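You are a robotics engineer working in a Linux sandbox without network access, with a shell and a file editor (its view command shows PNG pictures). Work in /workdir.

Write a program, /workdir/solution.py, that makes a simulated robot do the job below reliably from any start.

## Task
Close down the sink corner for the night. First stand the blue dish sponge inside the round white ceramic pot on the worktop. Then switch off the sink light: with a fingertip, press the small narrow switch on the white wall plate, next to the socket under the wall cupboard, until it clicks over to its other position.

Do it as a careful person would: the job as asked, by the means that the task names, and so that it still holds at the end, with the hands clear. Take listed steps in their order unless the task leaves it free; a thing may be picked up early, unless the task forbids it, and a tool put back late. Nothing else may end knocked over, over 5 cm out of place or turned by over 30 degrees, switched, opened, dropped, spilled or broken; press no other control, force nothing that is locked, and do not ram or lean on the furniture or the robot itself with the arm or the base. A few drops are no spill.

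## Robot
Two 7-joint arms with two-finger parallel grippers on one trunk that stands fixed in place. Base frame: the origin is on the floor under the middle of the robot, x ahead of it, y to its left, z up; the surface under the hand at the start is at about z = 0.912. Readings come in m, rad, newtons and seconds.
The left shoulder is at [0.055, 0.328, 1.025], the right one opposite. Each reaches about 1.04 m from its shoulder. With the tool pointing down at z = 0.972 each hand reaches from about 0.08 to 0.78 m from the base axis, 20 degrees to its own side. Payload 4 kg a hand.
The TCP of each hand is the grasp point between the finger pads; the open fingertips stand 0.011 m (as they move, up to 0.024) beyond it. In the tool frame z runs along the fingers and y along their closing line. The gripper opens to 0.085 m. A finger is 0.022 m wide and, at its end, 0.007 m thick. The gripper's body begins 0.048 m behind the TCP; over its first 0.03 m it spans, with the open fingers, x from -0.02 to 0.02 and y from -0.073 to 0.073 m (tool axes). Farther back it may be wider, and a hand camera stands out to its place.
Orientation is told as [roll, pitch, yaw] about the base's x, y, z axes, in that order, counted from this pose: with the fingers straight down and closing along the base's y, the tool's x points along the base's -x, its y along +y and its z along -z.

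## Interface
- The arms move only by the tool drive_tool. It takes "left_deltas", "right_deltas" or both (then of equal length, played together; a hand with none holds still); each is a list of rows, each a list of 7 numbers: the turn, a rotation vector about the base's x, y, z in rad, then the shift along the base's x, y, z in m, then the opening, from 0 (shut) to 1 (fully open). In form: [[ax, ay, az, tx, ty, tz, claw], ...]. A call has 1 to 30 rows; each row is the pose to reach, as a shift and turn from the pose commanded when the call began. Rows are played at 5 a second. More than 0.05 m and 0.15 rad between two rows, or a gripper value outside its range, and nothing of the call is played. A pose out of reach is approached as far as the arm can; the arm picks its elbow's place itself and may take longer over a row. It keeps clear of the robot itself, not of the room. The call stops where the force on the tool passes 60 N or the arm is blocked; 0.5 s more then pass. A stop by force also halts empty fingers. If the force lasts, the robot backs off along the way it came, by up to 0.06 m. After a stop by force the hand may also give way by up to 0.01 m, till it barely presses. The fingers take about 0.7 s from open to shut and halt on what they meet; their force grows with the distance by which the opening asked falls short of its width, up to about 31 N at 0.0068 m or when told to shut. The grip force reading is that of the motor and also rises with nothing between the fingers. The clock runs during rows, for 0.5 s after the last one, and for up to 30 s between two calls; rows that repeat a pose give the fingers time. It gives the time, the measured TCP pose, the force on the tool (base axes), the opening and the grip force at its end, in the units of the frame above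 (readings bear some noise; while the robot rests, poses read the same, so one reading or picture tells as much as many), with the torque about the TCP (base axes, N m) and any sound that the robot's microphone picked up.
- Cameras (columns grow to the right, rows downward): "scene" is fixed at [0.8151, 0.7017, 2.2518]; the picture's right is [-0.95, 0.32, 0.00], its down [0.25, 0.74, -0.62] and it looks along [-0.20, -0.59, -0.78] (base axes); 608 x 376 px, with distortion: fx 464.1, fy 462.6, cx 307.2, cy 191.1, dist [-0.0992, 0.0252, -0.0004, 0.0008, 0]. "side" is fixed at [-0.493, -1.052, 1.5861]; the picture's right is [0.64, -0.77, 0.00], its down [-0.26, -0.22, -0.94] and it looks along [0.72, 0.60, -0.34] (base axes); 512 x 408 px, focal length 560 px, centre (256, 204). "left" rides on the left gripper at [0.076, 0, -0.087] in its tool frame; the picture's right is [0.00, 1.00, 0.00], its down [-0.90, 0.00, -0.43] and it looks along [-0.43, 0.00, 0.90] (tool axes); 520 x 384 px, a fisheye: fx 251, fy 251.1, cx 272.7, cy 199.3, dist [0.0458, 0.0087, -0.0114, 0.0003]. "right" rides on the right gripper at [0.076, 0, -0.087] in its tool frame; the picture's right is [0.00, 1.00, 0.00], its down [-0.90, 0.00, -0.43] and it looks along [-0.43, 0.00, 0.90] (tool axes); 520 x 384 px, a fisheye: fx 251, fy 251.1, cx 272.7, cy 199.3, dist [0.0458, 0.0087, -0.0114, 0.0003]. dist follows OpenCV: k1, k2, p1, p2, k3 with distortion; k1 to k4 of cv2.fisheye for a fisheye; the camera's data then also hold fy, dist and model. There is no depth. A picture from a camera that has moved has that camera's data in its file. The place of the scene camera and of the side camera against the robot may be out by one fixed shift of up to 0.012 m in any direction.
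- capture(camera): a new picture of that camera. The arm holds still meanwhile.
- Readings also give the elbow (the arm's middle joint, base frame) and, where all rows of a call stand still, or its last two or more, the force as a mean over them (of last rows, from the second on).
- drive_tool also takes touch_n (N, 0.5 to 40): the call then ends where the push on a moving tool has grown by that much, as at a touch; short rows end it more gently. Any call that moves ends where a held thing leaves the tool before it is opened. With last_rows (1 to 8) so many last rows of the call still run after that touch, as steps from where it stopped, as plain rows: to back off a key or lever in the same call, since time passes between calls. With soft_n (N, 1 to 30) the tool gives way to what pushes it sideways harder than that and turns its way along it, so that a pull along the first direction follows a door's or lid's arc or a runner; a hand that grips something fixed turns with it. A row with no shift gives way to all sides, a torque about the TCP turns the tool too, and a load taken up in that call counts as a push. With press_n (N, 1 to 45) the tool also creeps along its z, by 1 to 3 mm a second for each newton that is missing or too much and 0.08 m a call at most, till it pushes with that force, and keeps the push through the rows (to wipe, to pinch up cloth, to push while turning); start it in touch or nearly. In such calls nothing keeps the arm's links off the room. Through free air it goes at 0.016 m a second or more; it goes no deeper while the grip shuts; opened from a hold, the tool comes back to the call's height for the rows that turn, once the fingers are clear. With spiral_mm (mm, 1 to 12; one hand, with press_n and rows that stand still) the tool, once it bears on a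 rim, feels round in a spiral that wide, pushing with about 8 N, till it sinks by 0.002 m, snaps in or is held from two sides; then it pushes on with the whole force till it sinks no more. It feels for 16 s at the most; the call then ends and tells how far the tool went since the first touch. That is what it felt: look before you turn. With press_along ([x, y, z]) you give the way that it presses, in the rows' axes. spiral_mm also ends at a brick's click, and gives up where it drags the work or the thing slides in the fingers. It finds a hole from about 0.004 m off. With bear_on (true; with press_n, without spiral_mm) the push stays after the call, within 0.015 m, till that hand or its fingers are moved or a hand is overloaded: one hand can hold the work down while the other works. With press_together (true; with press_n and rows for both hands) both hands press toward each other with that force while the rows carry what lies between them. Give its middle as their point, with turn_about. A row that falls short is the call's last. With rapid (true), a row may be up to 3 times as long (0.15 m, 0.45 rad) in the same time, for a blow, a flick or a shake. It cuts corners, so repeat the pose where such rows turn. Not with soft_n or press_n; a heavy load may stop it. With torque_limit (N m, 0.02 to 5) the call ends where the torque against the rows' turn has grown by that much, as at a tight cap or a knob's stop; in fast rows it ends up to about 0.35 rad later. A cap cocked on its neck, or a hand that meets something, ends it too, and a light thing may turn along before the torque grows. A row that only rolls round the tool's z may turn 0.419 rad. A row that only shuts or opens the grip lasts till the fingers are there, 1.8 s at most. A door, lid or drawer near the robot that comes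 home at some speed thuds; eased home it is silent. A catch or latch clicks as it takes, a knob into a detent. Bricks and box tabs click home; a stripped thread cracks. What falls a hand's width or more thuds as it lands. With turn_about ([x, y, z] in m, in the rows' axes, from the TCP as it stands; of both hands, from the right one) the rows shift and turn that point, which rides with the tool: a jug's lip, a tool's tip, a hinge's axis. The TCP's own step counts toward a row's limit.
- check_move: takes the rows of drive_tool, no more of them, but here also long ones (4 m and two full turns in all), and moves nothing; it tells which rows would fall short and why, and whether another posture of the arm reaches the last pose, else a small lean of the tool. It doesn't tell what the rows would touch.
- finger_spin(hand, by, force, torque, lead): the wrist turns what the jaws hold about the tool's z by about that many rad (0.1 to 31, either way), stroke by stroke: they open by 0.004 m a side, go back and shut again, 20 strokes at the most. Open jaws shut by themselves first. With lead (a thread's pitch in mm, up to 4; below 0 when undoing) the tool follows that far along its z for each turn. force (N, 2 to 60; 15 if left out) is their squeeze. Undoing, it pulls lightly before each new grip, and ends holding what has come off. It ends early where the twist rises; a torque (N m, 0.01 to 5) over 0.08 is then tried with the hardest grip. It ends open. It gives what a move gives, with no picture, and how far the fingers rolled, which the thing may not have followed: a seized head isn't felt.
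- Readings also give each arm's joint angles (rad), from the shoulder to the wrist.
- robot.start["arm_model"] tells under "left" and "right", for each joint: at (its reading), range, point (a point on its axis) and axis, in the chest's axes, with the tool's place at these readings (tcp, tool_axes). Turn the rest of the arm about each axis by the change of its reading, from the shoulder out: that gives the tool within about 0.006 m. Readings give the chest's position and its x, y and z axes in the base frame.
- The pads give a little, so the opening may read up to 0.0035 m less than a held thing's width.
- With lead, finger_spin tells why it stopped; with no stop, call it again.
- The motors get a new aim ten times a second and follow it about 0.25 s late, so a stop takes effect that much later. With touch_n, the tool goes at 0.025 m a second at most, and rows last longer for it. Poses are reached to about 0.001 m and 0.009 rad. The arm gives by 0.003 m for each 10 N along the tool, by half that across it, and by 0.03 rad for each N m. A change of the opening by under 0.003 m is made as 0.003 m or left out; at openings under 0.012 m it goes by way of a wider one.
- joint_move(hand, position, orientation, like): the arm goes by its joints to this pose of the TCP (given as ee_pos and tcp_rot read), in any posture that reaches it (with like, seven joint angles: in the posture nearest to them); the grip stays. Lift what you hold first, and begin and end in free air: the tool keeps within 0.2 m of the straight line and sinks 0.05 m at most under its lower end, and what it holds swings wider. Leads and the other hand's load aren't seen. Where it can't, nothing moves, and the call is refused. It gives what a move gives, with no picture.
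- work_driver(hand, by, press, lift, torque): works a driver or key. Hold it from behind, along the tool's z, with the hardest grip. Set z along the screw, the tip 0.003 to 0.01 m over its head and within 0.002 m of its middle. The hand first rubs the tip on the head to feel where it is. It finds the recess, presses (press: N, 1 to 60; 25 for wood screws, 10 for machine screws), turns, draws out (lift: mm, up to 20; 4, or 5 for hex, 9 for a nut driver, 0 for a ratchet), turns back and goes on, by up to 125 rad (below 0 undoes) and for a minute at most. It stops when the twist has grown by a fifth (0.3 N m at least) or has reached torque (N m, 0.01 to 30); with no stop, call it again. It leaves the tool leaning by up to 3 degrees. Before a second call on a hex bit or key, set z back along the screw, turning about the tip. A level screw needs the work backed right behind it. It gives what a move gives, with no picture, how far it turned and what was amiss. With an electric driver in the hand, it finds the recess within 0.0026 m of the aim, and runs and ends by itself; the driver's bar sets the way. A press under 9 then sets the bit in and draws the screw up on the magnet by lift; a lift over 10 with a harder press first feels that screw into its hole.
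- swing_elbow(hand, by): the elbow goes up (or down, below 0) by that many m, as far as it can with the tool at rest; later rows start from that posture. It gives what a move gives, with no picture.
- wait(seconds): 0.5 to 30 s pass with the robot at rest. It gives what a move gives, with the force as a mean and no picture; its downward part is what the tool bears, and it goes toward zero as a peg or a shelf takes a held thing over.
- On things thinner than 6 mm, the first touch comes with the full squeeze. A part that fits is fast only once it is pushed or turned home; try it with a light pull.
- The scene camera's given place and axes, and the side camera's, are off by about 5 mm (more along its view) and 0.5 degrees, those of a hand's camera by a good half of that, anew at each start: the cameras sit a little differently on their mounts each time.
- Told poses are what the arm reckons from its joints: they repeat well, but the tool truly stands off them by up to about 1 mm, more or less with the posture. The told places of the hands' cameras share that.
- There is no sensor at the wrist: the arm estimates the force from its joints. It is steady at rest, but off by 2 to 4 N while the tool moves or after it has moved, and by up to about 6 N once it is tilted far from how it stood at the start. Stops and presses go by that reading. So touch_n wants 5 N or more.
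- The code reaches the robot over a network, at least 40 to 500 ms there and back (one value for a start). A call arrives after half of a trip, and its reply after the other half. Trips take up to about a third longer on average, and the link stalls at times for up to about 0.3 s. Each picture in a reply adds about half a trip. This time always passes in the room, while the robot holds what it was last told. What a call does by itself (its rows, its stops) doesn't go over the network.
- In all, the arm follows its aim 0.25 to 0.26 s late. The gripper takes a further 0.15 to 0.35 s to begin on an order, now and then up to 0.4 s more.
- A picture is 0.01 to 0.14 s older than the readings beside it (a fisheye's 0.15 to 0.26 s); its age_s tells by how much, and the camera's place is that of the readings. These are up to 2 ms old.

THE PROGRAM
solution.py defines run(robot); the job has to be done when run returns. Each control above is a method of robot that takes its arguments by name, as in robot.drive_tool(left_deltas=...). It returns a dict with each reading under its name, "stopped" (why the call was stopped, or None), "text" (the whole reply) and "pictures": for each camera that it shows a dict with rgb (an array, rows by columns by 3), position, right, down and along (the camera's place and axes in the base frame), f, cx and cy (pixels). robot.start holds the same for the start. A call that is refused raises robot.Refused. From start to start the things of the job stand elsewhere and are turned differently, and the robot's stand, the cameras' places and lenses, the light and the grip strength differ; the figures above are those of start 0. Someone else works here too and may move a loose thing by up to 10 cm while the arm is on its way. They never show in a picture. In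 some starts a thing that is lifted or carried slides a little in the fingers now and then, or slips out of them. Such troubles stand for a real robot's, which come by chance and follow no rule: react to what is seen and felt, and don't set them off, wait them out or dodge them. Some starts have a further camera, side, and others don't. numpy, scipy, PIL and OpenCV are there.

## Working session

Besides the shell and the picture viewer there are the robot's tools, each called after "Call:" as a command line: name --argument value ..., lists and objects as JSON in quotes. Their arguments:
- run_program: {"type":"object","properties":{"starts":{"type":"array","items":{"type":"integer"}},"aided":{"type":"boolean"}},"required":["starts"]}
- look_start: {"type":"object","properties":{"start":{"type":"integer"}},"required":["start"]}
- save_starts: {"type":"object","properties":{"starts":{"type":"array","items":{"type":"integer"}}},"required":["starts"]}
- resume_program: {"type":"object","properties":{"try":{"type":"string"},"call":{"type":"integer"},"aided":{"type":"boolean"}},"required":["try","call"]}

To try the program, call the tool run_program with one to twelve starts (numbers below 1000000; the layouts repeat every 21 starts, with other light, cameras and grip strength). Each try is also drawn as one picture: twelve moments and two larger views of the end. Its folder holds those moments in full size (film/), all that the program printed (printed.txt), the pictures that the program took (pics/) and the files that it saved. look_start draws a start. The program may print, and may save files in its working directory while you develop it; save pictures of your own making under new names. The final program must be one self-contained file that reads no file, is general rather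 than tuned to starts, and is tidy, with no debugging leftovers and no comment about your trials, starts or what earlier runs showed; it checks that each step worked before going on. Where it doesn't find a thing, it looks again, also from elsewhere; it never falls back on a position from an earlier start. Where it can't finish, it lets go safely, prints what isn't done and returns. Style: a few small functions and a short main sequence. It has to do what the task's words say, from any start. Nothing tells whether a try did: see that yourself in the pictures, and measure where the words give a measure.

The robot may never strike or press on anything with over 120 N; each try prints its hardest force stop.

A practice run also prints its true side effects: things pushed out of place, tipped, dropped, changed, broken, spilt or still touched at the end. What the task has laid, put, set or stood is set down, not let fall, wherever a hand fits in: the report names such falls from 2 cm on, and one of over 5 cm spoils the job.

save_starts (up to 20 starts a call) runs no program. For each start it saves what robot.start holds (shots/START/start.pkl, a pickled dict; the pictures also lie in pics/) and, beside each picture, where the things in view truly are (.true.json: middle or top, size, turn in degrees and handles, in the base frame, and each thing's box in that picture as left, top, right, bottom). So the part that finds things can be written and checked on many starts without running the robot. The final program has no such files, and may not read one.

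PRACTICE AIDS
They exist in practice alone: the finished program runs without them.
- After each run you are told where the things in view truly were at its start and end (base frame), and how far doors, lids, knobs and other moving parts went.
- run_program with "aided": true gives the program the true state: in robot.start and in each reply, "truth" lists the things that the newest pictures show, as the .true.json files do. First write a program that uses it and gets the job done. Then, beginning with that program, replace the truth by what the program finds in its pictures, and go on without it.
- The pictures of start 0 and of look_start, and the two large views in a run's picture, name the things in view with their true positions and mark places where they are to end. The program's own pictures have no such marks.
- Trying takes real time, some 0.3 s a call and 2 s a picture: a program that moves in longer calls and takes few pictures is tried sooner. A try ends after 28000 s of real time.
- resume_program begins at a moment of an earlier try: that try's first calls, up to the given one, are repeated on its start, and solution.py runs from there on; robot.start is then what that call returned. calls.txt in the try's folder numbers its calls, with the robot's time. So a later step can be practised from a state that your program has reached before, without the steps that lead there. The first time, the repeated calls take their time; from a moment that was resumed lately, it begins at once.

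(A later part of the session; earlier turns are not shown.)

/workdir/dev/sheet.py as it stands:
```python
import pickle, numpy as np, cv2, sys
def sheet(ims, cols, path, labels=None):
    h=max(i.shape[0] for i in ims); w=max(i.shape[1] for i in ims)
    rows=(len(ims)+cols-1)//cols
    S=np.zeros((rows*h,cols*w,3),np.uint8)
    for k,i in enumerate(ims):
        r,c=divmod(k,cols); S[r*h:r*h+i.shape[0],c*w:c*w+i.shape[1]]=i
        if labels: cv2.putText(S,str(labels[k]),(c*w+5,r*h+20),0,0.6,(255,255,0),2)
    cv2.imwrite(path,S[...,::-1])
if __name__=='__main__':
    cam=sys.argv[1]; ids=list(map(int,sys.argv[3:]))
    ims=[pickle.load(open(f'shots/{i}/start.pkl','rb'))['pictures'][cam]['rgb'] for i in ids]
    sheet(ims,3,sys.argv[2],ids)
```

View /workdir/dev/s1.png

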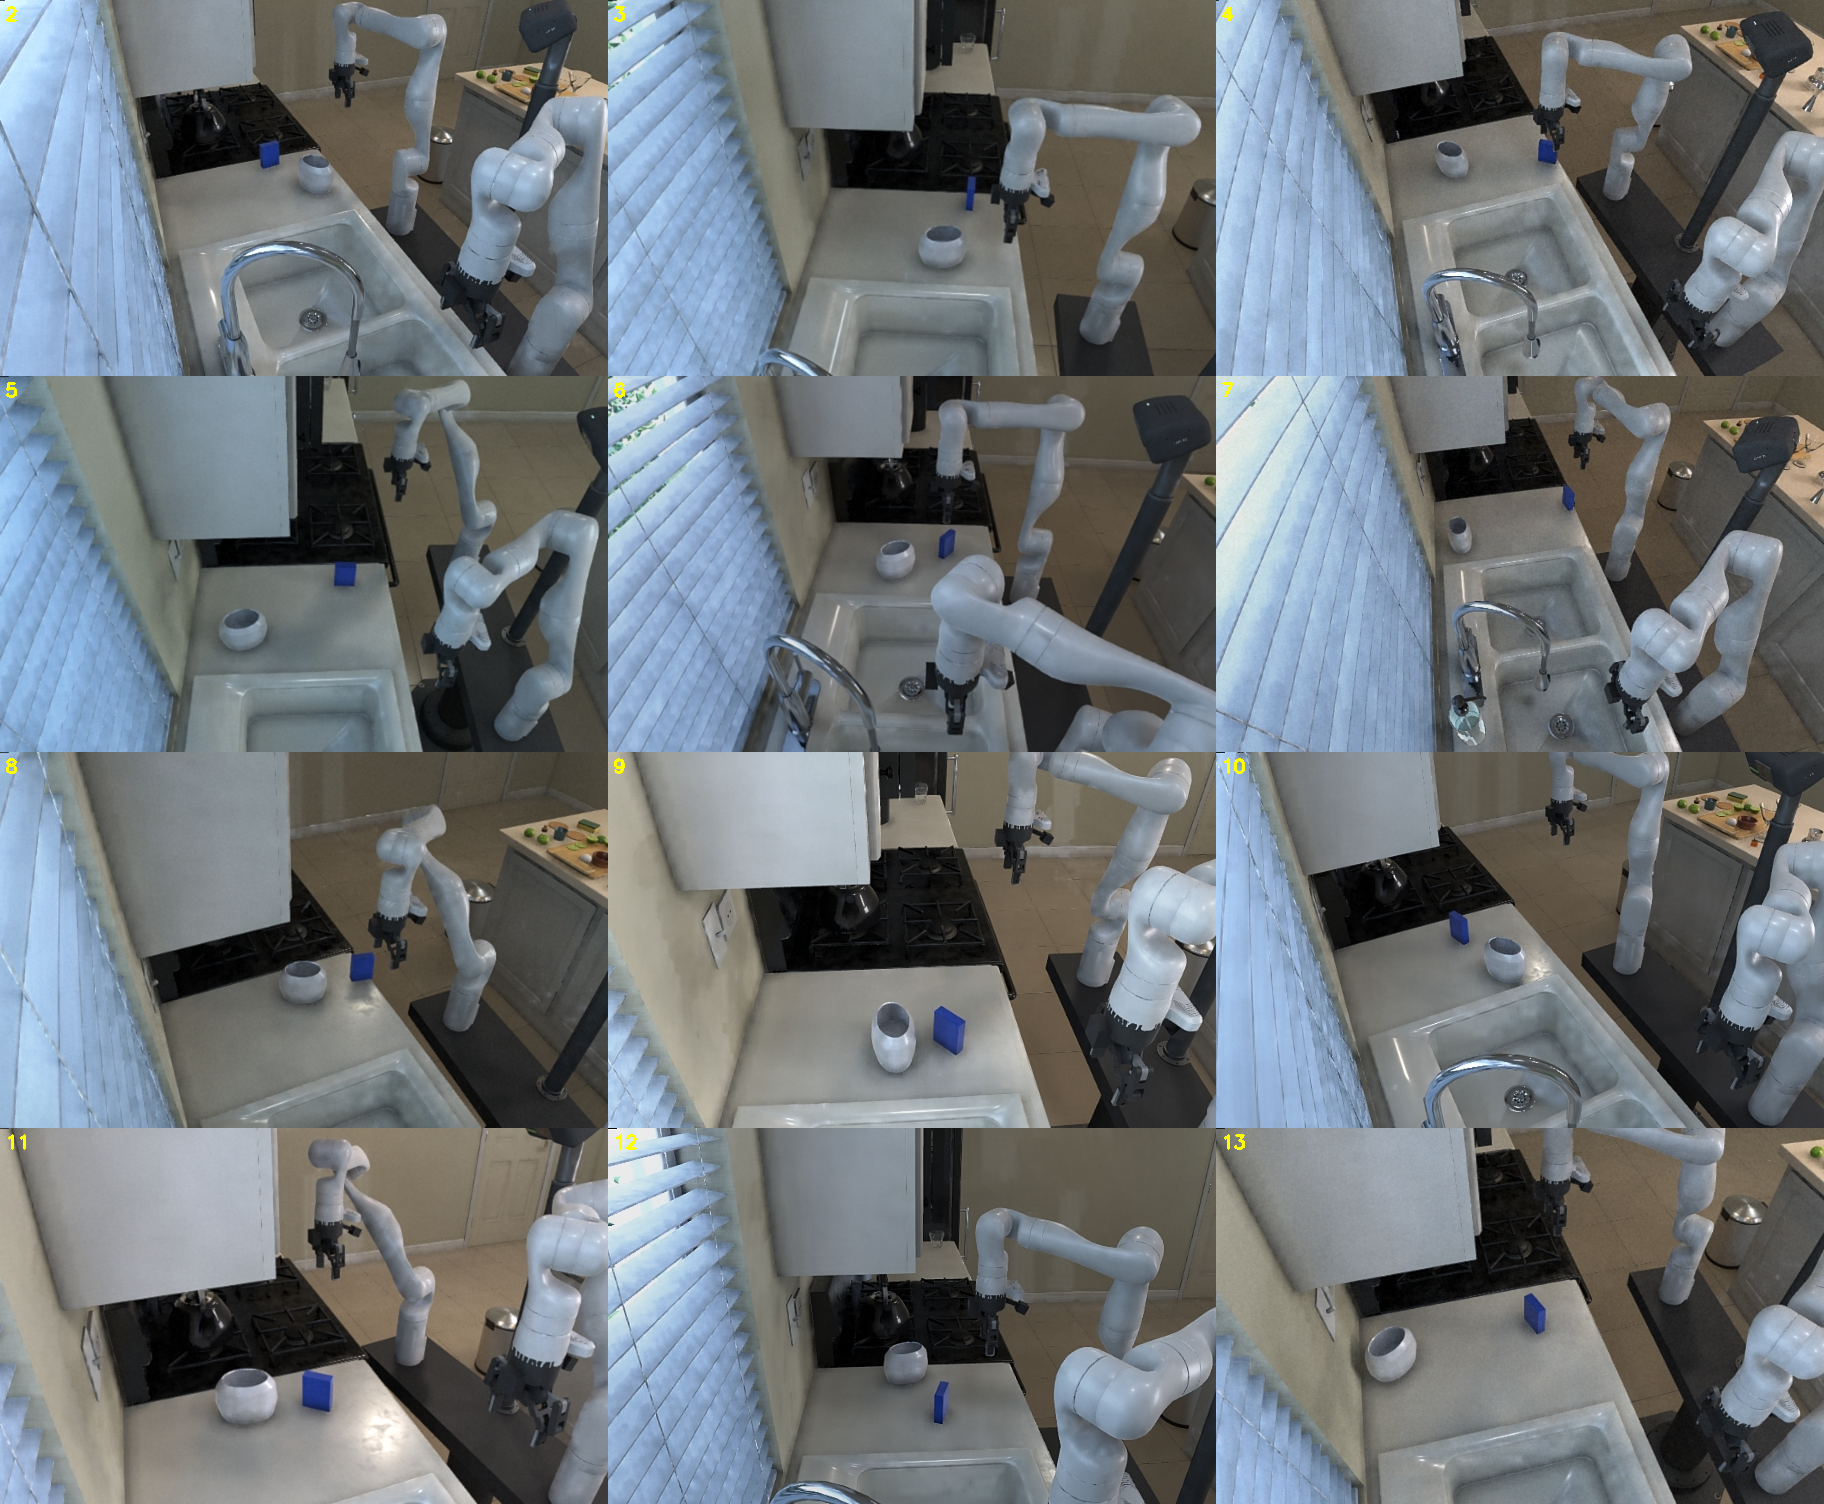

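View /workdir/dev/s3.png

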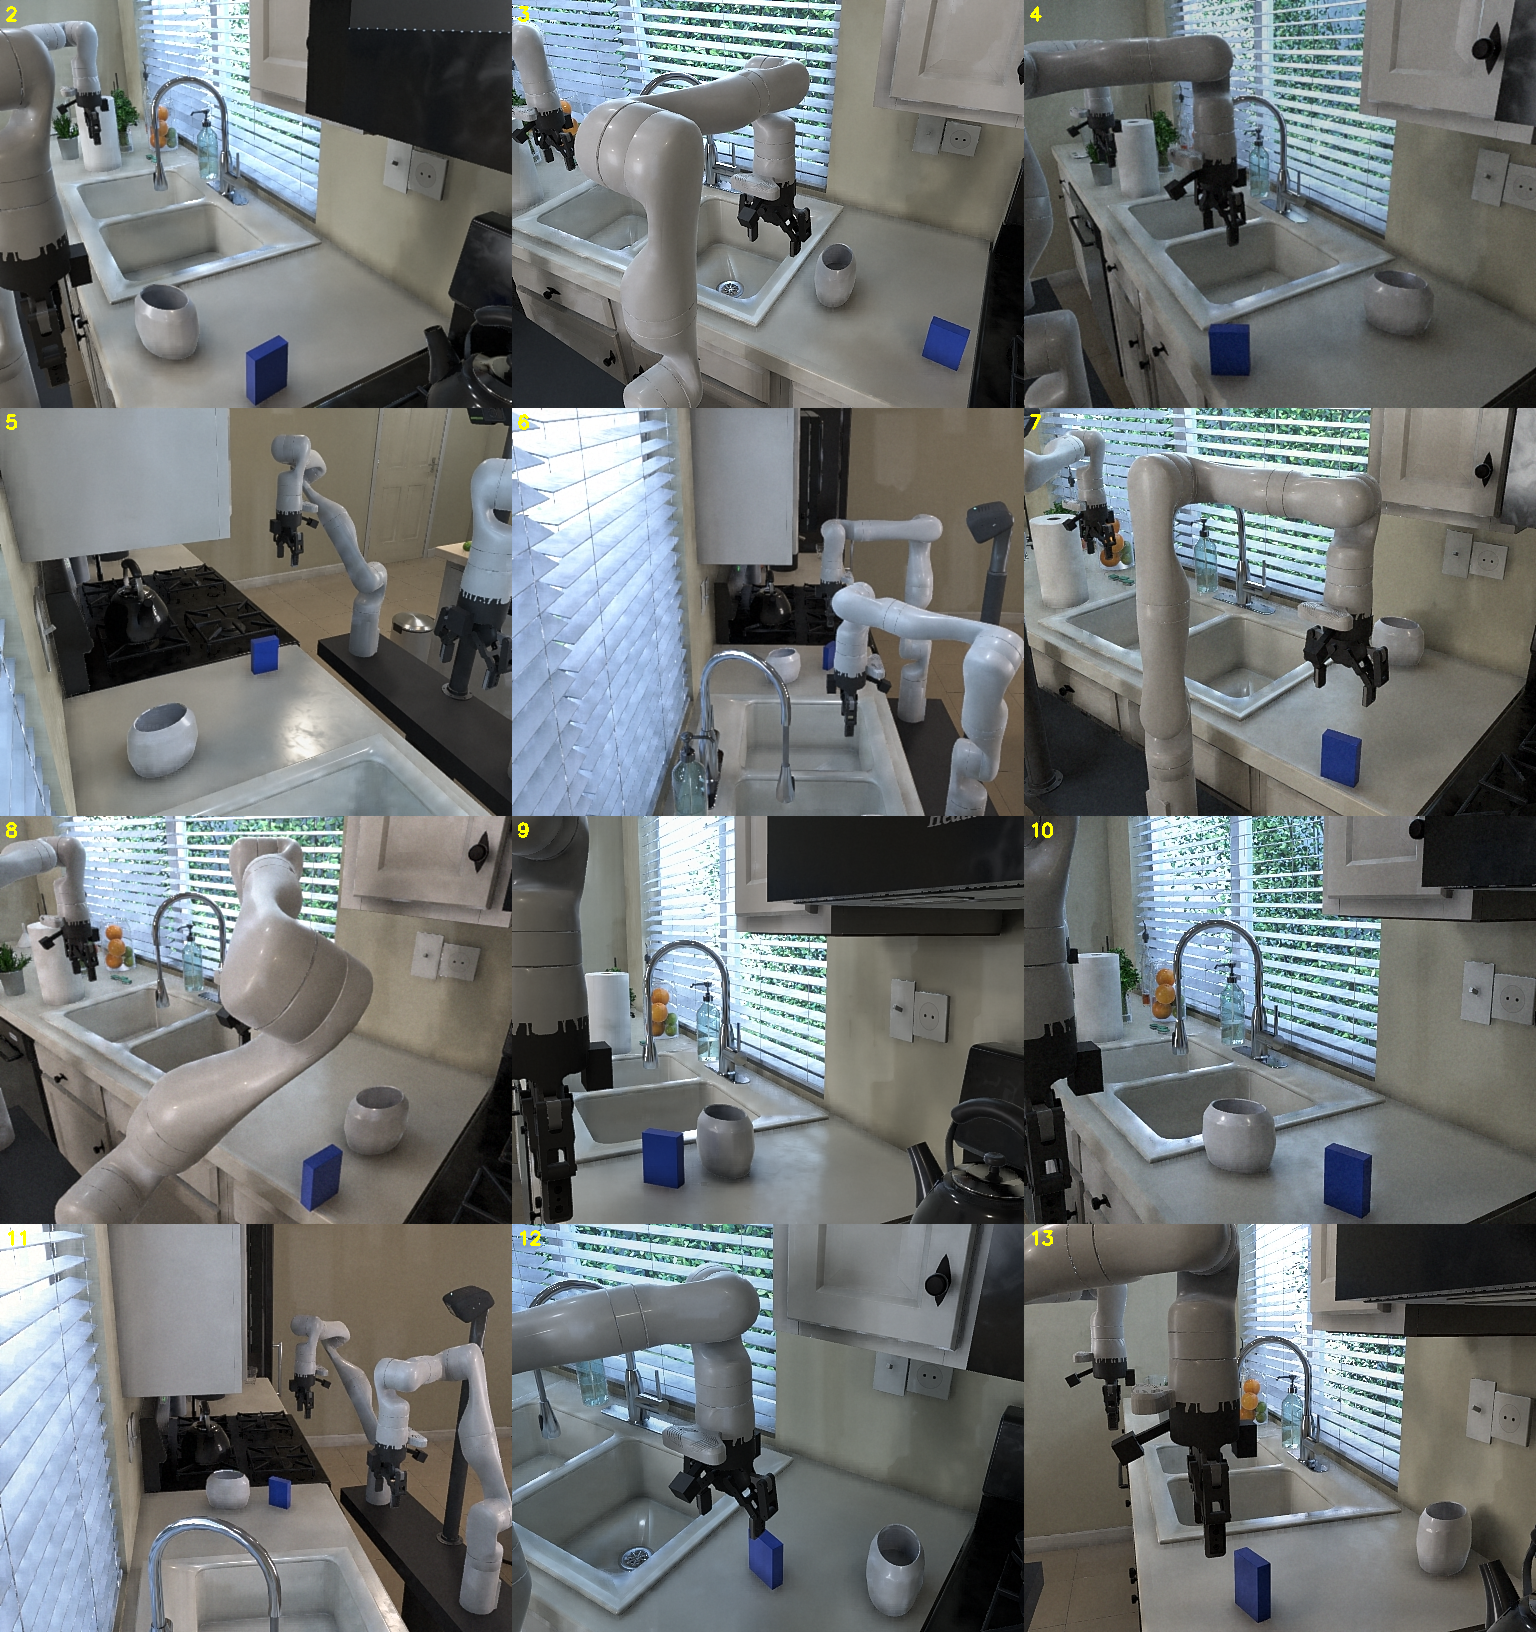

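View /workdir/dev/s2.png

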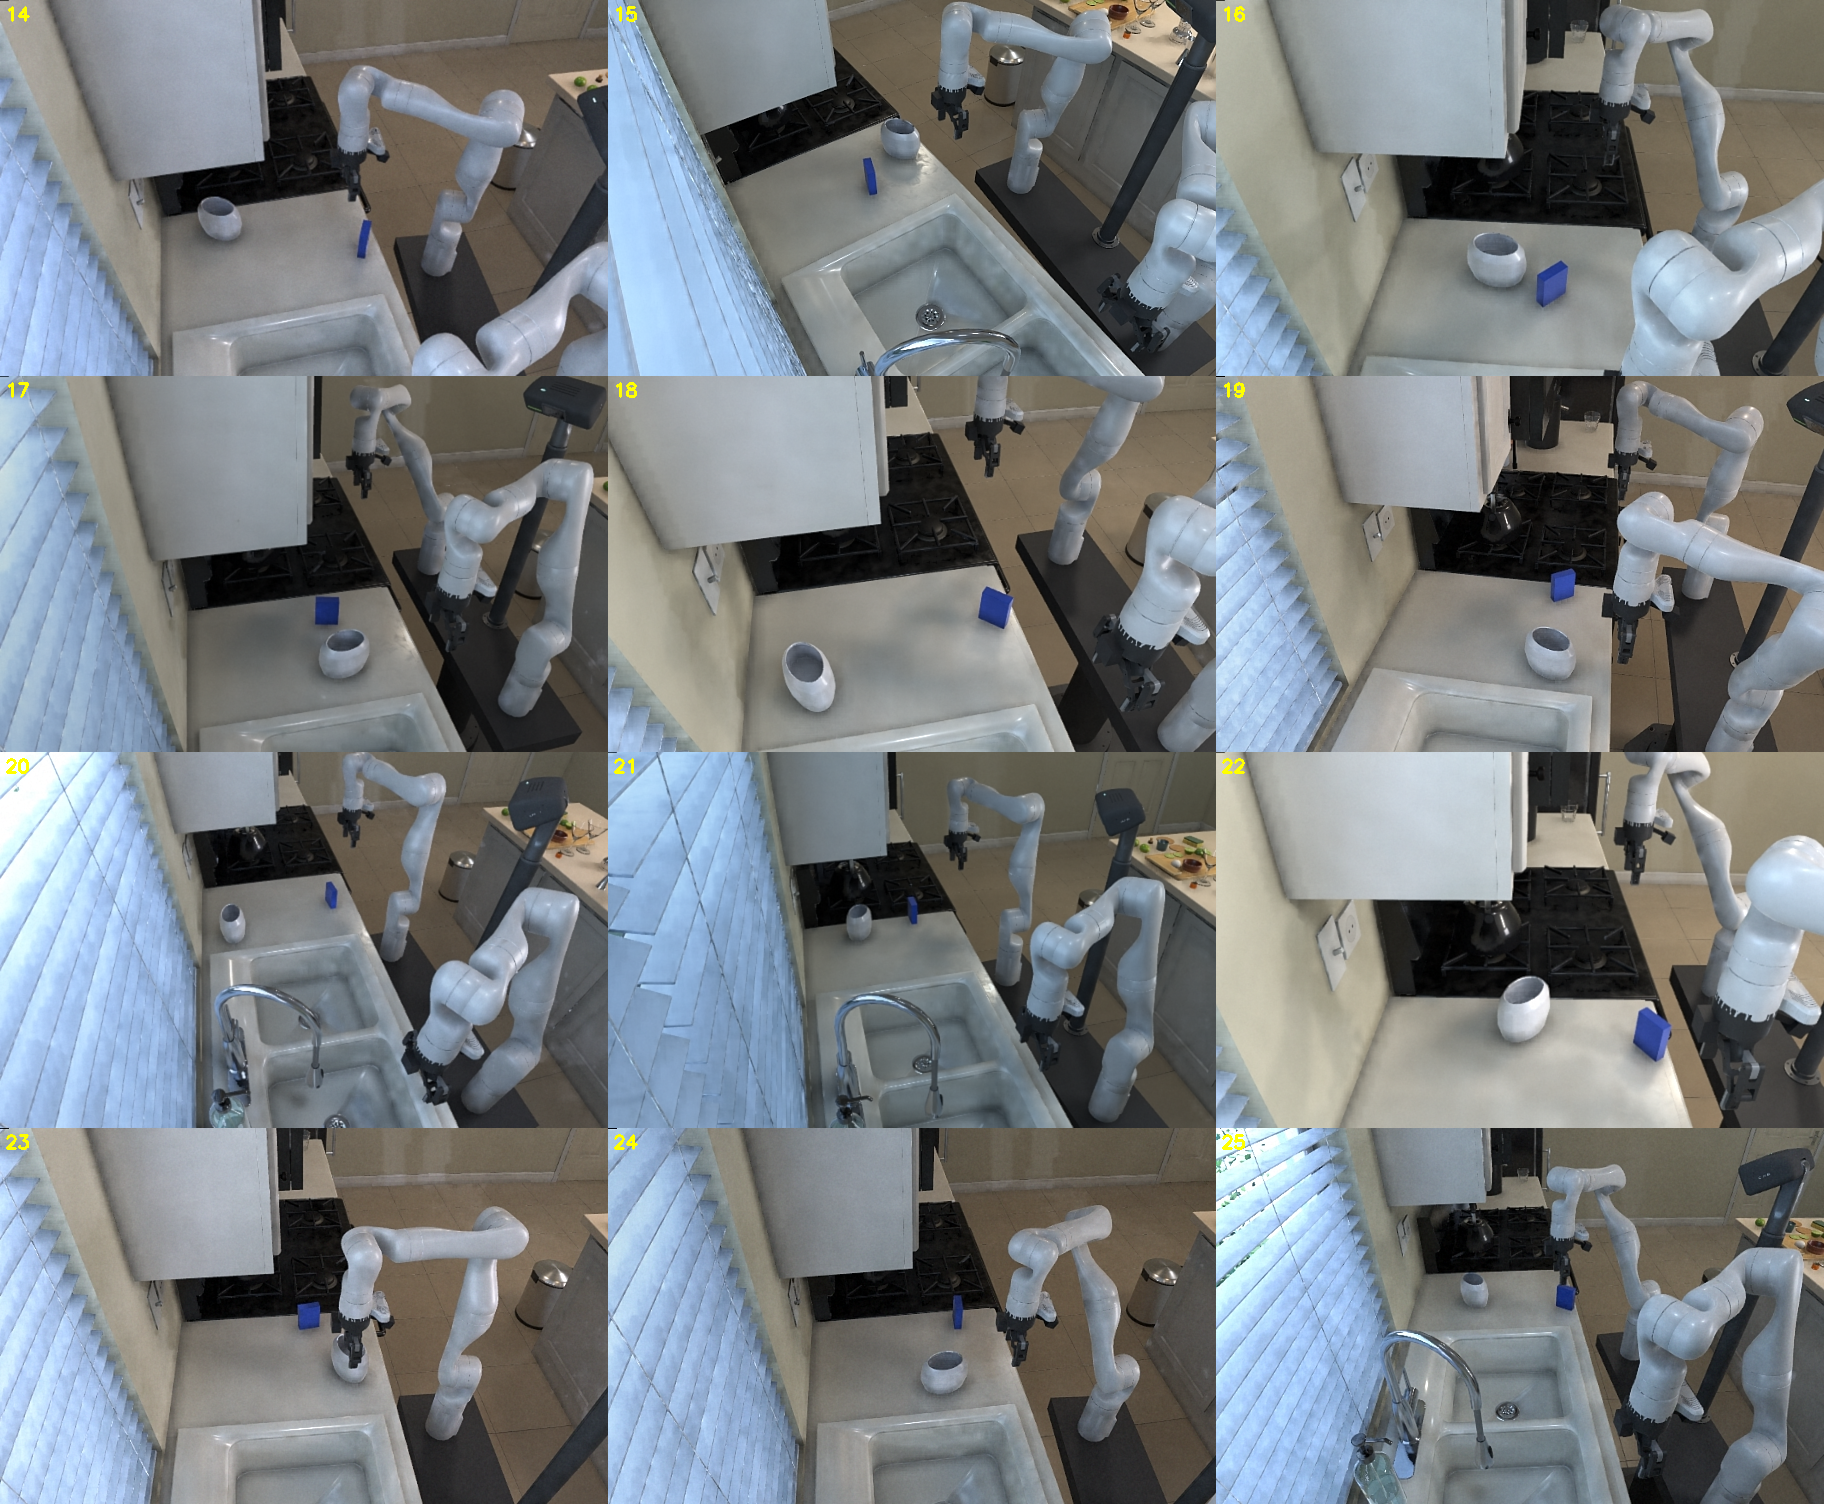

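```bash
cd /workdir; python3 dev/sheet.py right dev/s4.png 1 2 3 5 8 12 13 14 15; cat > dev/frames.py <<'E'
import pickle, json, glob, numpy as np
def truth(i):
    T=[]
    for f in glob.glob(f'/workdir/shots/{i}/pics/*.true.json'):
        T+=json.load(open(f))['things']
    return T
def get(T,n):
    for t in T:
        if t['name']==n: return t
if __name__=='__main__':
  for i in range(21):
    T=truth(i)+(truth(i+21) if i+21<40 else [])
    sw=get(T,'sink light switch'); 
    if not sw: 
        print(i,'nosw', get(T,'faucet spout'), get(T,'left tip-out tray')); continue
    a=np.array(sw['axis']);a=a/np.linalg.norm(a); n=np.array([a[1],-a[0],0]); o=np.array(sw['pivot']); o[2]=0
    R=np.array([n,a,[0,0,1]])
    k=lambda p:(R@(np.array(p)-o)).round(3).tolist()
    sp=get(T,'dish sponge'); pot=get(T,'sponge pot')
    f=get(T,'faucet spout'); kk=get(T,'stove kettle')
    print(i,'yaw',round(np.degrees(np.arctan2(n[1],n[0])),1),'base',k([0,0,0]),'sponge',k(sp['centre']),'pot',pot and (k(pot.get('top',pot.get('centre'))),pot['yaw']),'faucet',f and k(f['pivot']), 'kettle',kk and (k(kk['centre']),kk.get('size')))
E
python3 dev/frames.py
```

```text
0 nosw {'name': 'faucet spout', 'centre': [0.681, 0.246, 1.171], 'handles': [[0.604, 0.292, 1.105]], 'moves': 'turns', 'axis': [0.0, 0.0, 1.0], 'pivot': [0.794, 0.178, 0.924], 'now': 0.0, 'shut_open': [-10.0, 85.0], 'box': [147, 119, 221, 176]} {'name': 'left tip-out tray', 'centre': [0.299, 0.423, 0.774], 'handles': [[0.263, 0.427, 0.775]], 'moves': 'turns', 'axis': [-0.09, -1.0, 0.0], 'pivot': [0.312, 0.635, 0.716], 'now': -0.0, 'shut_open': [0.0, 42.0], 'box': [19, 242, 91, 322]}
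1 yaw -0.6 base [-0.975, -0.139, 0.0] sponge [-0.588, -0.056, 0.958] pot None faucet None kettle ([-0.224, -0.413, 1.058], [0.213, 0.184, 0.214])
2 yaw 1.1 base [-0.858, 0.485, 0.0] sponge [-0.416, -0.166, 0.958] pot ([-0.52, 0.027, 0.948], 115.0) faucet [-0.098, 0.649, 0.924] kettle None
3 yaw 5.1 base [-0.899, 0.55, 0.0] sponge [-0.487, -0.158, 0.958] pot ([-0.399, 0.1, 0.964], 15.0) faucet [-0.092, 0.65, 0.924] kettle None
4 yaw -5.1 base [-0.947, 0.489, 0.0] sponge [-0.59, 0.07, 0.958] pot ([-0.239, 0.009, 0.964], 119.0) faucet [-0.097, 0.649, 0.924] kettle None
5 yaw 1.7 base [-1.033, -0.002, 0.0] sponge [-0.485, -0.13, 0.958] pot None faucet None kettle None
6 yaw 0.6 base [-0.816, 0.364, 0.0] sponge [-0.459, -0.027, 0.958] pot ([-0.282, 0.076, 0.948], -146.0) faucet [-0.093, 0.65, 0.924] kettle None
7 yaw 0.6 base [-0.812, 0.569, 0.0] sponge [-0.606, -0.063, 0.958] pot ([-0.105, 0.089, 0.948], 95.0) faucet [-0.092, 0.65, 0.924] kettle None
8 yaw 2.3 base [-0.947, 0.399, 0.0] sponge [-0.606, -0.092, 0.958] pot ([-0.411, -0.094, 0.964], 163.0) faucet [-0.094, 0.649, 0.924] kettle None
9 yaw 0.6 base [-1.046, -0.005, 0.0] sponge [-0.46, 0.059, 0.958] pot ([-0.339, 0.073, 0.948], -83.0) faucet None kettle None
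10 yaw 1.1 base [-0.988, 0.437, 0.0] sponge [-0.39, -0.094, 0.958] pot ([-0.454, 0.125, 0.948], 119.0) faucet [-0.097, 0.649, 0.924] kettle None
11 yaw -6.3 base [-0.983, -0.07, 0.0] sponge [-0.443, -0.076, 0.958] pot ([-0.28, -0.106, 0.948], 162.0) faucet None kettle ([-0.224, -0.414, 1.058], [0.213, 0.184, 0.214])
12 yaw 2.3 base [-0.857, 0.385, 0.0] sponge [-0.38, 0.052, 0.958] pot ([-0.291, -0.148, 0.964], 23.0) faucet [-0.095, 0.649, 0.924] kettle None
13 yaw 1.7 base [-1.047, 0.109, 0.0] sponge [-0.468, -0.08, 0.958] pot ([-0.087, -0.036, 0.948], -139.0) faucet None kettle ([-0.224, -0.414, 1.058], [0.213, 0.184, 0.214])
14 yaw 6.9 base [-0.871, 0.366, 0.0] sponge [-0.581, 0.04, 0.958] pot ([-0.182, -0.125, 0.948], 149.0) faucet [-0.091, 0.65, 0.924] kettle None
15 yaw 5.7 base [-0.94, 0.506, 0.0] sponge [-0.389, 0.038, 0.958] pot ([-0.55, -0.055, 0.964], -58.0) faucet [-0.095, 0.65, 0.924] kettle None
16 yaw 1.7 base [-0.891, 0.082, 0.0] sponge [-0.4, 0.022, 0.958] pot ([-0.271, -0.038, 0.948], 168.0) faucet [-0.094, 0.649, 0.924] kettle ([-0.226, -0.412, 1.058], [0.213, 0.184, 0.214])
17 yaw -0.6 base [-0.978, -0.152, 0.0] sponge [-0.404, -0.099, 0.958] pot ([-0.414, 0.073, 0.948], -167.0) faucet None kettle ([-0.224, -0.414, 1.058], [0.213, 0.184, 0.214])
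18 yaw -1.7 base [-1.015, -0.057, 0.0] sponge [-0.573, -0.033, 0.958] pot ([-0.14, 0.078, 0.948], -68.0) faucet None kettle ([-0.225, -0.414, 1.058], [0.213, 0.184, 0.214])
19 yaw -0.0 base [-1.009, -0.125, 0.0] sponge [-0.481, -0.159, 0.958] pot ([-0.475, 0.117, 0.948], -26.0) faucet None kettle ([-0.223, -0.414, 1.058], [0.213, 0.184, 0.214])
20 nosw {'name': 'faucet spout', 'centre': [0.642, 0.161, 1.171], 'handles': [[0.564, 0.206, 1.105]], 'moves': 'turns', 'axis': [0.0, 0.0, 1.0], 'pivot': [0.757, 0.095, 0.924], 'now': 0.0, 'shut_open': [-10.0, 85.0], 'box': [124, 85, 197, 212]} {'name': 'left tip-out tray', 'centre': [0.257, 0.329, 0.774], 'handles': [[0.22, 0.332, 0.775]], 'moves': 'turns', 'axis': [-0.07, -1.0, 0.0], 'pivot': [0.264, 0.541, 0.716], 'now': -0.0, 'shut_open': [0.0, 42.0], 'box': [22, 277, 99, 339]}
```

View /workdir/dev/s4.png

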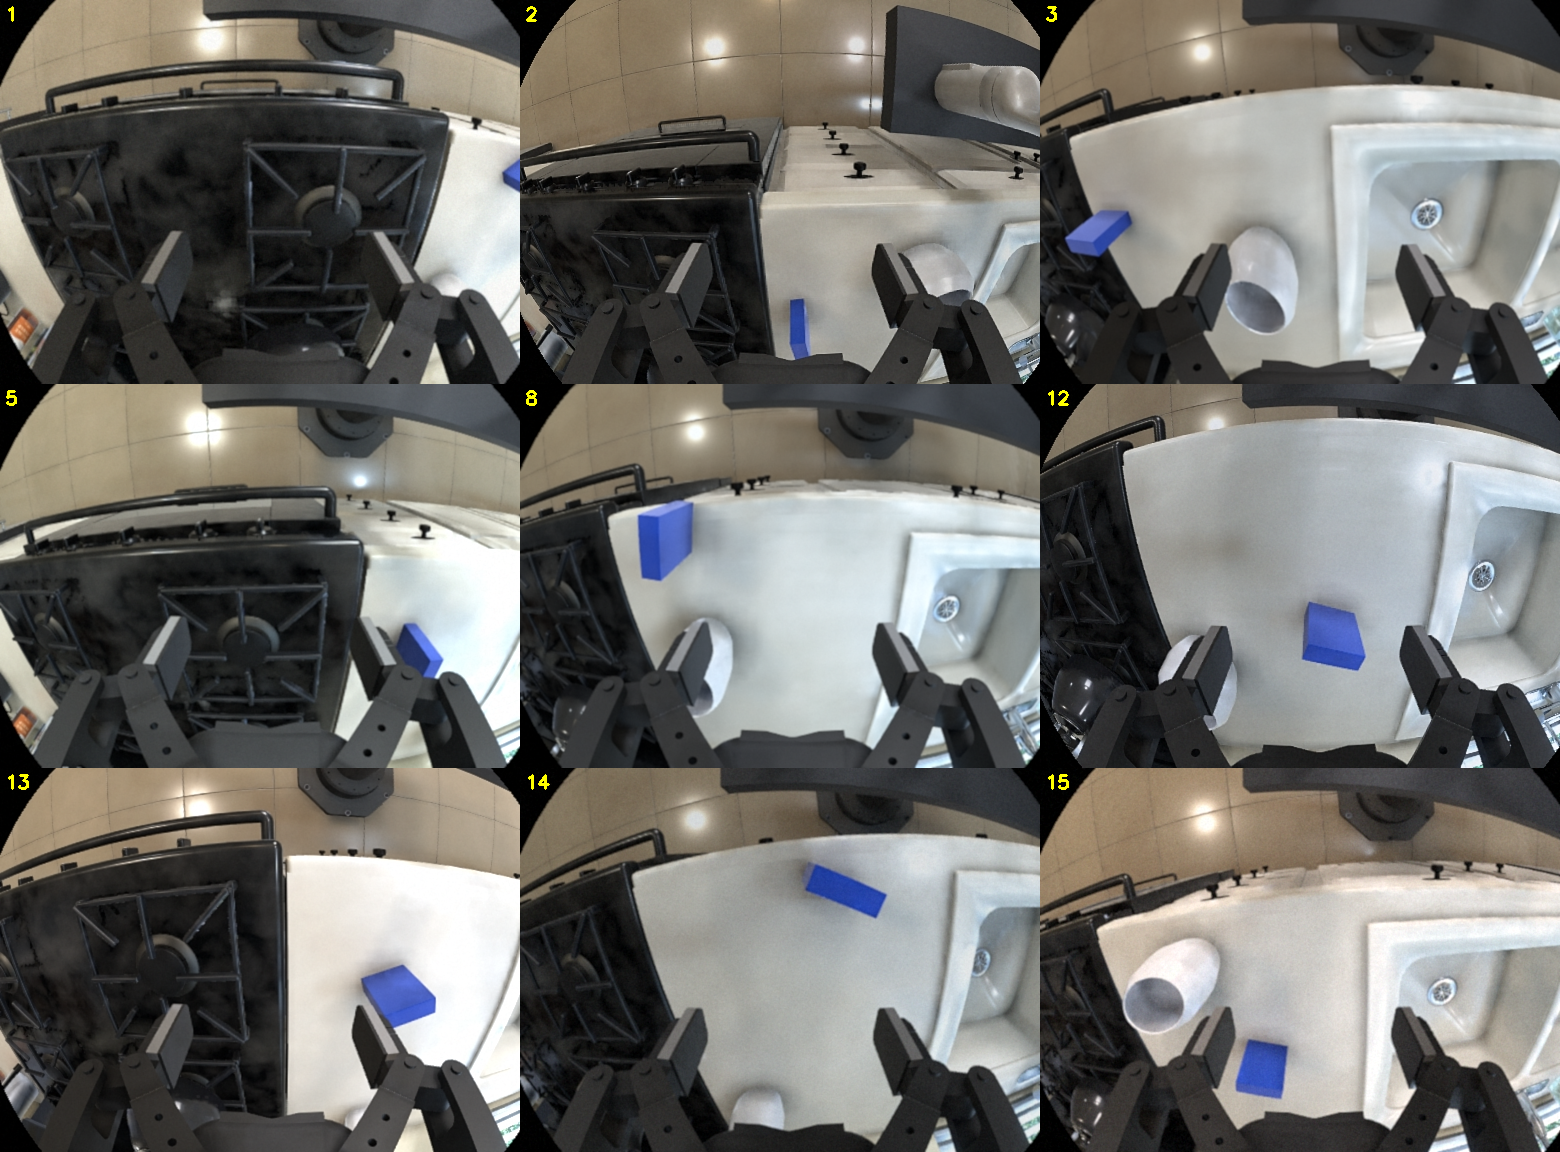

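```bash
cd /workdir; cat > dev/lib.py <<'E'
import pickle, json, glob, numpy as np, cv2, os
def load(i): return pickle.load(open(f'/workdir/shots/{i}/start.pkl','rb'))
def truth(i):
    T=[]
    for f in glob.glob(f'/workdir/shots/{i}/pics/*.true.json'):
        T+=json.load(open(f))['things']
    return T
def ltruth(i):
    T=[]
    for d in os.listdir('/workdir/shots'):
        if int(d)%21==i%21: T+=truth(int(d))
    return T
def get(T,n):
    for t in T:
        if t['name']==n: return t
def project(p,X):
    X=np.asarray(X,float); d=X-p['position']
    x,y,z=d@p['right'],d@p['down'],d@p['along']
    k=p.get('dist'); fy=p.get('fy',p['f'])
    if p.get('model')=='fisheye':
        r=np.hypot(x,y)+1e-12; t=np.arctan2(r,z); t2=t*t
        s=t*(1+t2*(k[0]+t2*(k[1]+t2*(k[2]+t2*k[3]))))/r
        u,v=x*s,y*s
    else:
        u,v=x/z,y/z
        if k is not None:
            r2=u*u+v*v; g=1+r2*(k[0]+r2*(k[1]+r2*k[4]))
            u,v=u*g+2*k[2]*u*v+k[3]*(r2+2*u*u), v*g+k[2]*(r2+2*v*v)+2*k[3]*u*v
    return np.stack([p['f']*u+p['cx'],fy*v+p['cy']],-1)
def rays(p,uv):
    uv=np.asarray(uv,float).reshape(-1,1,2)
    K=np.array([[p['f'],0,p['cx']],[0,p.get('fy',p['f']),p['cy']],[0,0,1]])
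    if p.get('model')=='fisheye': n=cv2.fisheye.undistortPoints(uv,K,np.array(p['dist']))
    else: n=cv2.undistortPoints(uv,K,np.array(p.get('dist',np.zeros(5))))
    n=n.reshape(-1,2); d=n[:,:1]*p['right']+n[:,1:]*p['down']+p['along']
    return d/np.linalg.norm(d,axis=1,keepdims=True)
def pts(T):
    out={}
    for t in T:
        if 'pivot' in t and t['name'] not in('oven knob',): out[t['name']]=np.array(t['pivot'][:2])
        if t['name'] in('paper towel roll','stove kettle','dish soap pump'): out[t['name']]=np.array(t['centre'][:2])
    return out
_F={}
def frames():
    """kitchen frame (origin switch pivot) per layout: (x,y,yaw)"""
    if _F: return _F
    if os.path.exists('/workdir/dev/frames.json'):
        _F.update({int(k):v for k,v in json.load(open('/workdir/dev/frames.json')).items()}); return _F
    from scipy.optimize import least_squares
    P=[pts(ltruth(i)) for i in range(21)]; names=sorted({n for p in P for n in p})
    AX=[get(ltruth(i),'sink light switch') for i in range(21)]
    def res(v):
        F=v[:63].reshape(21,3); K=v[63:].reshape(-1,2); r=[]
        for i,p in enumerate(P):
            c,s=np.cos(F[i,2]),np.sin(F[i,2])
            for n,q in p.items():
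                k=K[names.index(n)]; r+=list(F[i,:2]+[c*k[0]-s*k[1],s*k[0]+c*k[1]]-q)
            if AX[i]: r.append(0.1*(F[i,2]+AX[i]['axis'][0]))
        r+=list(10*K[names.index('sink light switch')])
        return r
    v=least_squares(res,np.r_[np.tile([1,0,0],21),np.zeros(2*len(names))]).x
    print('max res',np.abs(res(v)).max()); 
    for n,k in zip(names,v[63:].reshape(-1,2)): print(n,k.round(3))
    _F.update({i:v[3*i:3*i+3].tolist() for i in range(21)}); json.dump(_F,open('/workdir/dev/frames.json','w'))
    return _F
def k2b(i,X):
    x,y,a=frames()[i%21]; c,s=np.cos(a),np.sin(a); X=np.asarray(X,float)
    return X@np.array([[c,s,0],[-s,c,0],[0,0,1]])+[x,y,0]
def b2k(i,X):
    x,y,a=frames()[i%21]; c,s=np.cos(a),np.sin(a); X=np.asarray(X,float)
    return (X-[x,y,0])@np.array([[c,s,0],[-s,c,0],[0,0,1]]).T
def kpic(i,p):
    q=dict(p); q['position']=b2k(i,p['position'])
    for n in('right','down','along'): q[n]=b2k(i,p[n])-b2k(i,[0,0,0])
    return q
def sheet(ims, cols, path, labels=None):
    h=max(i.shape[0] for i in ims); w=max(i.shape[1] for i in ims)
    rows=(len(ims)+cols-1)//cols
    S=np.zeros((rows*h,cols*w,3),np.uint8)
    for k,i in enumerate(ims):
        r,c=divmod(k,cols); S[r*h:r*h+i.shape[0],c*w:c*w+i.shape[1]]=i
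        if labels: cv2.putText(S,str(labels[k]),(c*w+5,r*h+20),0,0.6,(255,255,0),2)
    cv2.imwrite(path,S[...,::-1])
def warp(p,X):
    uv=project(p,X).astype(np.float32)
    im=cv2.remap(p['rgb'],uv[...,0],uv[...,1],cv2.INTER_LINEAR)
    ok=((X-p['position'])@p['along']>0.3*np.linalg.norm(X-p['position'],axis=-1))&(uv[...,0]>0)&(uv[...,1]>0)&(uv[...,0]<p['rgb'].shape[1]-1)&(uv[...,1]<p['rgb'].shape[0]-1)
    return im,ok
E
cat > dev/ortho.py <<'E'
import sys; sys.path.insert(0,'/workdir/dev')
from lib import *
import warnings; warnings.simplefilter('ignore')
print({k:np.round(v,3).tolist() for k,v in frames().items()})
def med(X,cams,cond=lambda p:True):
    A=[]
    for i in range(40):
        s=load(i)
        for c in cams:
            p=kpic(i,s['pictures'][c])
            if not cond(p): continue
            im,ok=warp(p,X); im=im.astype(np.float32); im[~ok]=np.nan; A.append(im.astype(np.float16))
    return np.nan_to_num(np.nanmedian(np.array(A),0)).astype(np.uint8)
def grid(im,a0,b0,st,sa,sb):
    im=cv2.resize(im,None,fx=2,fy=2,interpolation=cv2.INTER_CUBIC); st/=2
    for a in np.arange(-2,2,0.1):
        u=int(round((a-a0)*sa/st))
        if 0<=u<im.shape[1]: cv2.line(im,(u,0),(u,12),(255,0,0)); cv2.putText(im,f'{a:.1f}',(u,24),0,0.4,(255,0,0))
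        for b in np.arange(-2,2,0.1):
            v=int(round((b-b0)*sb/st))
            if 0<=v<im.shape[0]: cv2.circle(im,(u,v),1,(255,0,0),-1); cv2.putText(im,f'{b:.1f}',(0,v),0,0.4,(255,0,0))
    return im
st=0.003
Y,X=np.meshgrid(np.arange(0.8,-0.6,-st),np.arange(0.1,-0.8,-st))
top=grid(med(np.stack([X,Y,0*X+0.912],-1),['scene']),0.8,0.1,st,-1,-1)
Y,Z=np.meshgrid(np.arange(0.8,-0.6,-st),np.arange(1.7,0.85,-st))
wall=grid(med(np.stack([0*Y,Y,Z],-1),['side'],lambda p:p['along'][0]>0.4),0.8,1.7,st,-1,-1)
sheet([top,wall],1,'/workdir/dev/ortho.png')
E
python3 dev/ortho.py
```

```text
max res 0.05348701971140879
dish soap pump [-0.092  0.836]
faucet lever [-0.096  0.568]
faucet spout [-0.096  0.65 ]
front left burner knob [-0.641 -0.371]
left tip-out tray [-0.618  1.061]
paper towel roll [-0.426  1.164]
rear left burner knob [-0.641 -0.466]
rear right burner knob [-0.641 -0.743]
right tip-out tray [-0.617  0.58 ]
sink light switch [-0.  0.]
stove kettle [-0.223 -0.413]
{0: [0.832, -0.488, -6.396], 1: [0.975, 0.129, -0.01], 2: [0.868, -0.466, 0.015], 3: [0.949, -0.463, 0.1], 4: [0.9, -0.573, -0.082], 5: [1.031, 0.033, 0.027], 6: [0.82, -0.356, 0.005], 7: [0.818, -0.563, 0.004], 8: [0.963, -0.362, 0.039], 9: [1.045, 0.015, 0.005], 10: [0.996, -0.417, 0.02], 11: [0.984, -0.039, -0.109], 12: [0.872, -0.35, 0.039], 13: [1.049, -0.078, 0.031], 14: [0.91, -0.258, 0.115], 15: [0.989, -0.407, 0.111], 16: [0.892, -0.055, 0.025], 17: [0.978, 0.141, -0.008], 18: [1.015, 0.027, -0.03], 19: [1.008, 0.125, 0.002], 20: [0.805, -0.559, -0.065]}
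```

View /workdir/dev/ortho.png

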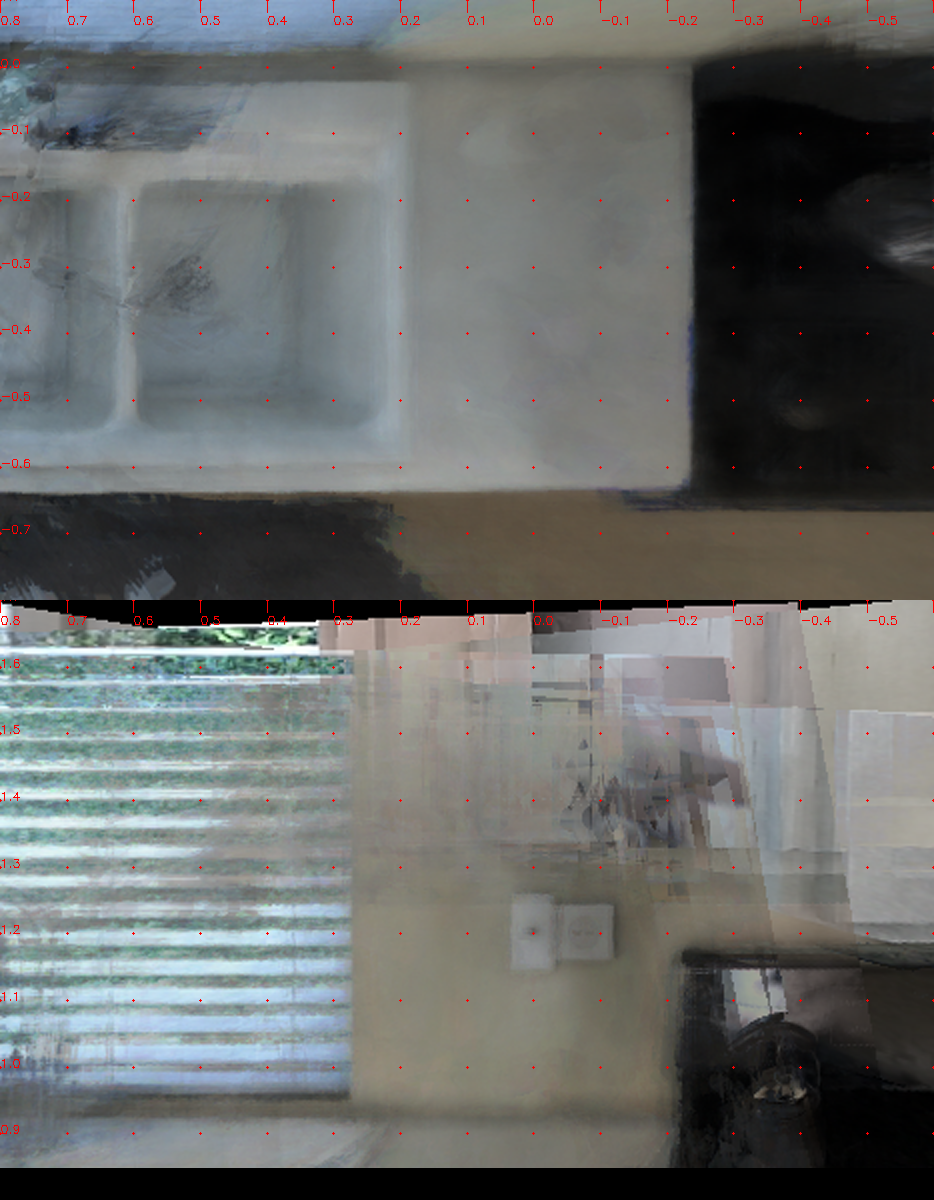

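```bash
cd /workdir; sed -i "s/in('paper towel roll','stove kettle','dish soap pump')/in('stove kettle','dish soap pump')/" dev/lib.py; rm dev/frames.json; cat > dev/ortho2.py <<'E'
import sys; sys.path.insert(0,'/workdir/dev')
from lib import *
import warnings; warnings.simplefilter('ignore')
print({k:np.round(v,3).tolist() for k,v in frames().items()})
PICS=[(c,kpic(i,load(i)['pictures'][c])) for i in range(40) for c in ('scene','side')]
def med(X,cond):
    A=[]
    for c,p in PICS:
        if not cond(c,p): continue
        im,ok=warp(p,X); im=im.astype(np.float32)*(110/np.median(p['rgb'])); im[~ok]=np.nan; A.append(im)
    return np.clip(np.nan_to_num(np.nanmean(np.array(A),0)),0,255).astype(np.uint8)
def grid(im,a0,b0,st,sa,sb):
    im=cv2.resize(im,None,fx=2,fy=2,interpolation=cv2.INTER_CUBIC); st/=2
    for a in np.arange(-2,2,0.1):
        u=int(round((a-a0)*sa/st))
        if 0<=u<im.shape[1]: cv2.putText(im,f'{a:.1f}',(u,24),0,0.4,(255,0,0))
        for b in np.arange(-2,2,0.1):
            v=int(round((b-b0)*sb/st))
            if 0<=v<im.shape[0]: cv2.circle(im,(u,v),1,(255,0,0),-1); cv2.putText(im,f'{b:.1f}',(0,v),0,0.4,(255,0,0))
    return im
st=0.003
ims=[];L=[]
for y in (0.06,0.1,0.14):
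    X,Z=np.meshgrid(np.arange(0.1,-0.6,-st),np.arange(1.6,1.1,-st))
    ims.append(grid(med(np.stack([X,0*X+y,Z],-1),lambda c,p:p['position'][1]>0.5),0.1,1.6,st,-1,-1));L.append(f'y={y}')
for x in (-0.28,-0.32,-0.36,-0.38,-0.40,-0.43):
    Y,Z=np.meshgrid(np.arange(0.25,-0.45,-st),np.arange(1.6,1.1,-st))
    ims.append(grid(med(np.stack([0*Y+x,Y,Z],-1),lambda c,p:p['along'][0]>0.25 and p['along'][1]>0),0.25,1.6,st,-1,-1));L.append(f'x={x}')
sheet(ims,3,'/workdir/dev/ortho.png',L)
E
python3 dev/ortho2.py
```

```text
max res 0.0005411554877028379
dish soap pump [-0.09   0.835]
faucet lever [-0.095  0.567]
faucet spout [-0.095  0.649]
front left burner knob [-0.643 -0.369]
left tip-out tray [-0.617  1.061]
rear left burner knob [-0.643 -0.464]
rear right burner knob [-0.643 -0.742]
right tip-out tray [-0.617  0.58 ]
sink light switch [-0.  0.]
stove kettle [-0.225 -0.413]
{0: [0.83, -0.478, -0.091], 1: [0.976, 0.129, -0.008], 2: [0.868, -0.468, 0.024], 3: [0.945, -0.467, 0.085], 4: [0.899, -0.572, -0.087], 5: [1.032, 0.033, 0.028], 6: [0.82, -0.356, 0.005], 7: [0.818, -0.561, 0.005], 8: [0.962, -0.361, 0.04], 9: [1.046, 0.015, 0.007], 10: [0.997, -0.417, 0.022], 11: [0.985, -0.039, -0.107], 12: [0.872, -0.35, 0.04], 13: [1.05, -0.078, 0.033], 14: [0.909, -0.258, 0.116], 15: [0.986, -0.41, 0.099], 16: [0.893, -0.055, 0.027], 17: [0.979, 0.141, -0.006], 18: [1.016, 0.027, -0.028], 19: [1.009, 0.125, 0.004], 20: [0.807, -0.559, 6.215]}
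```

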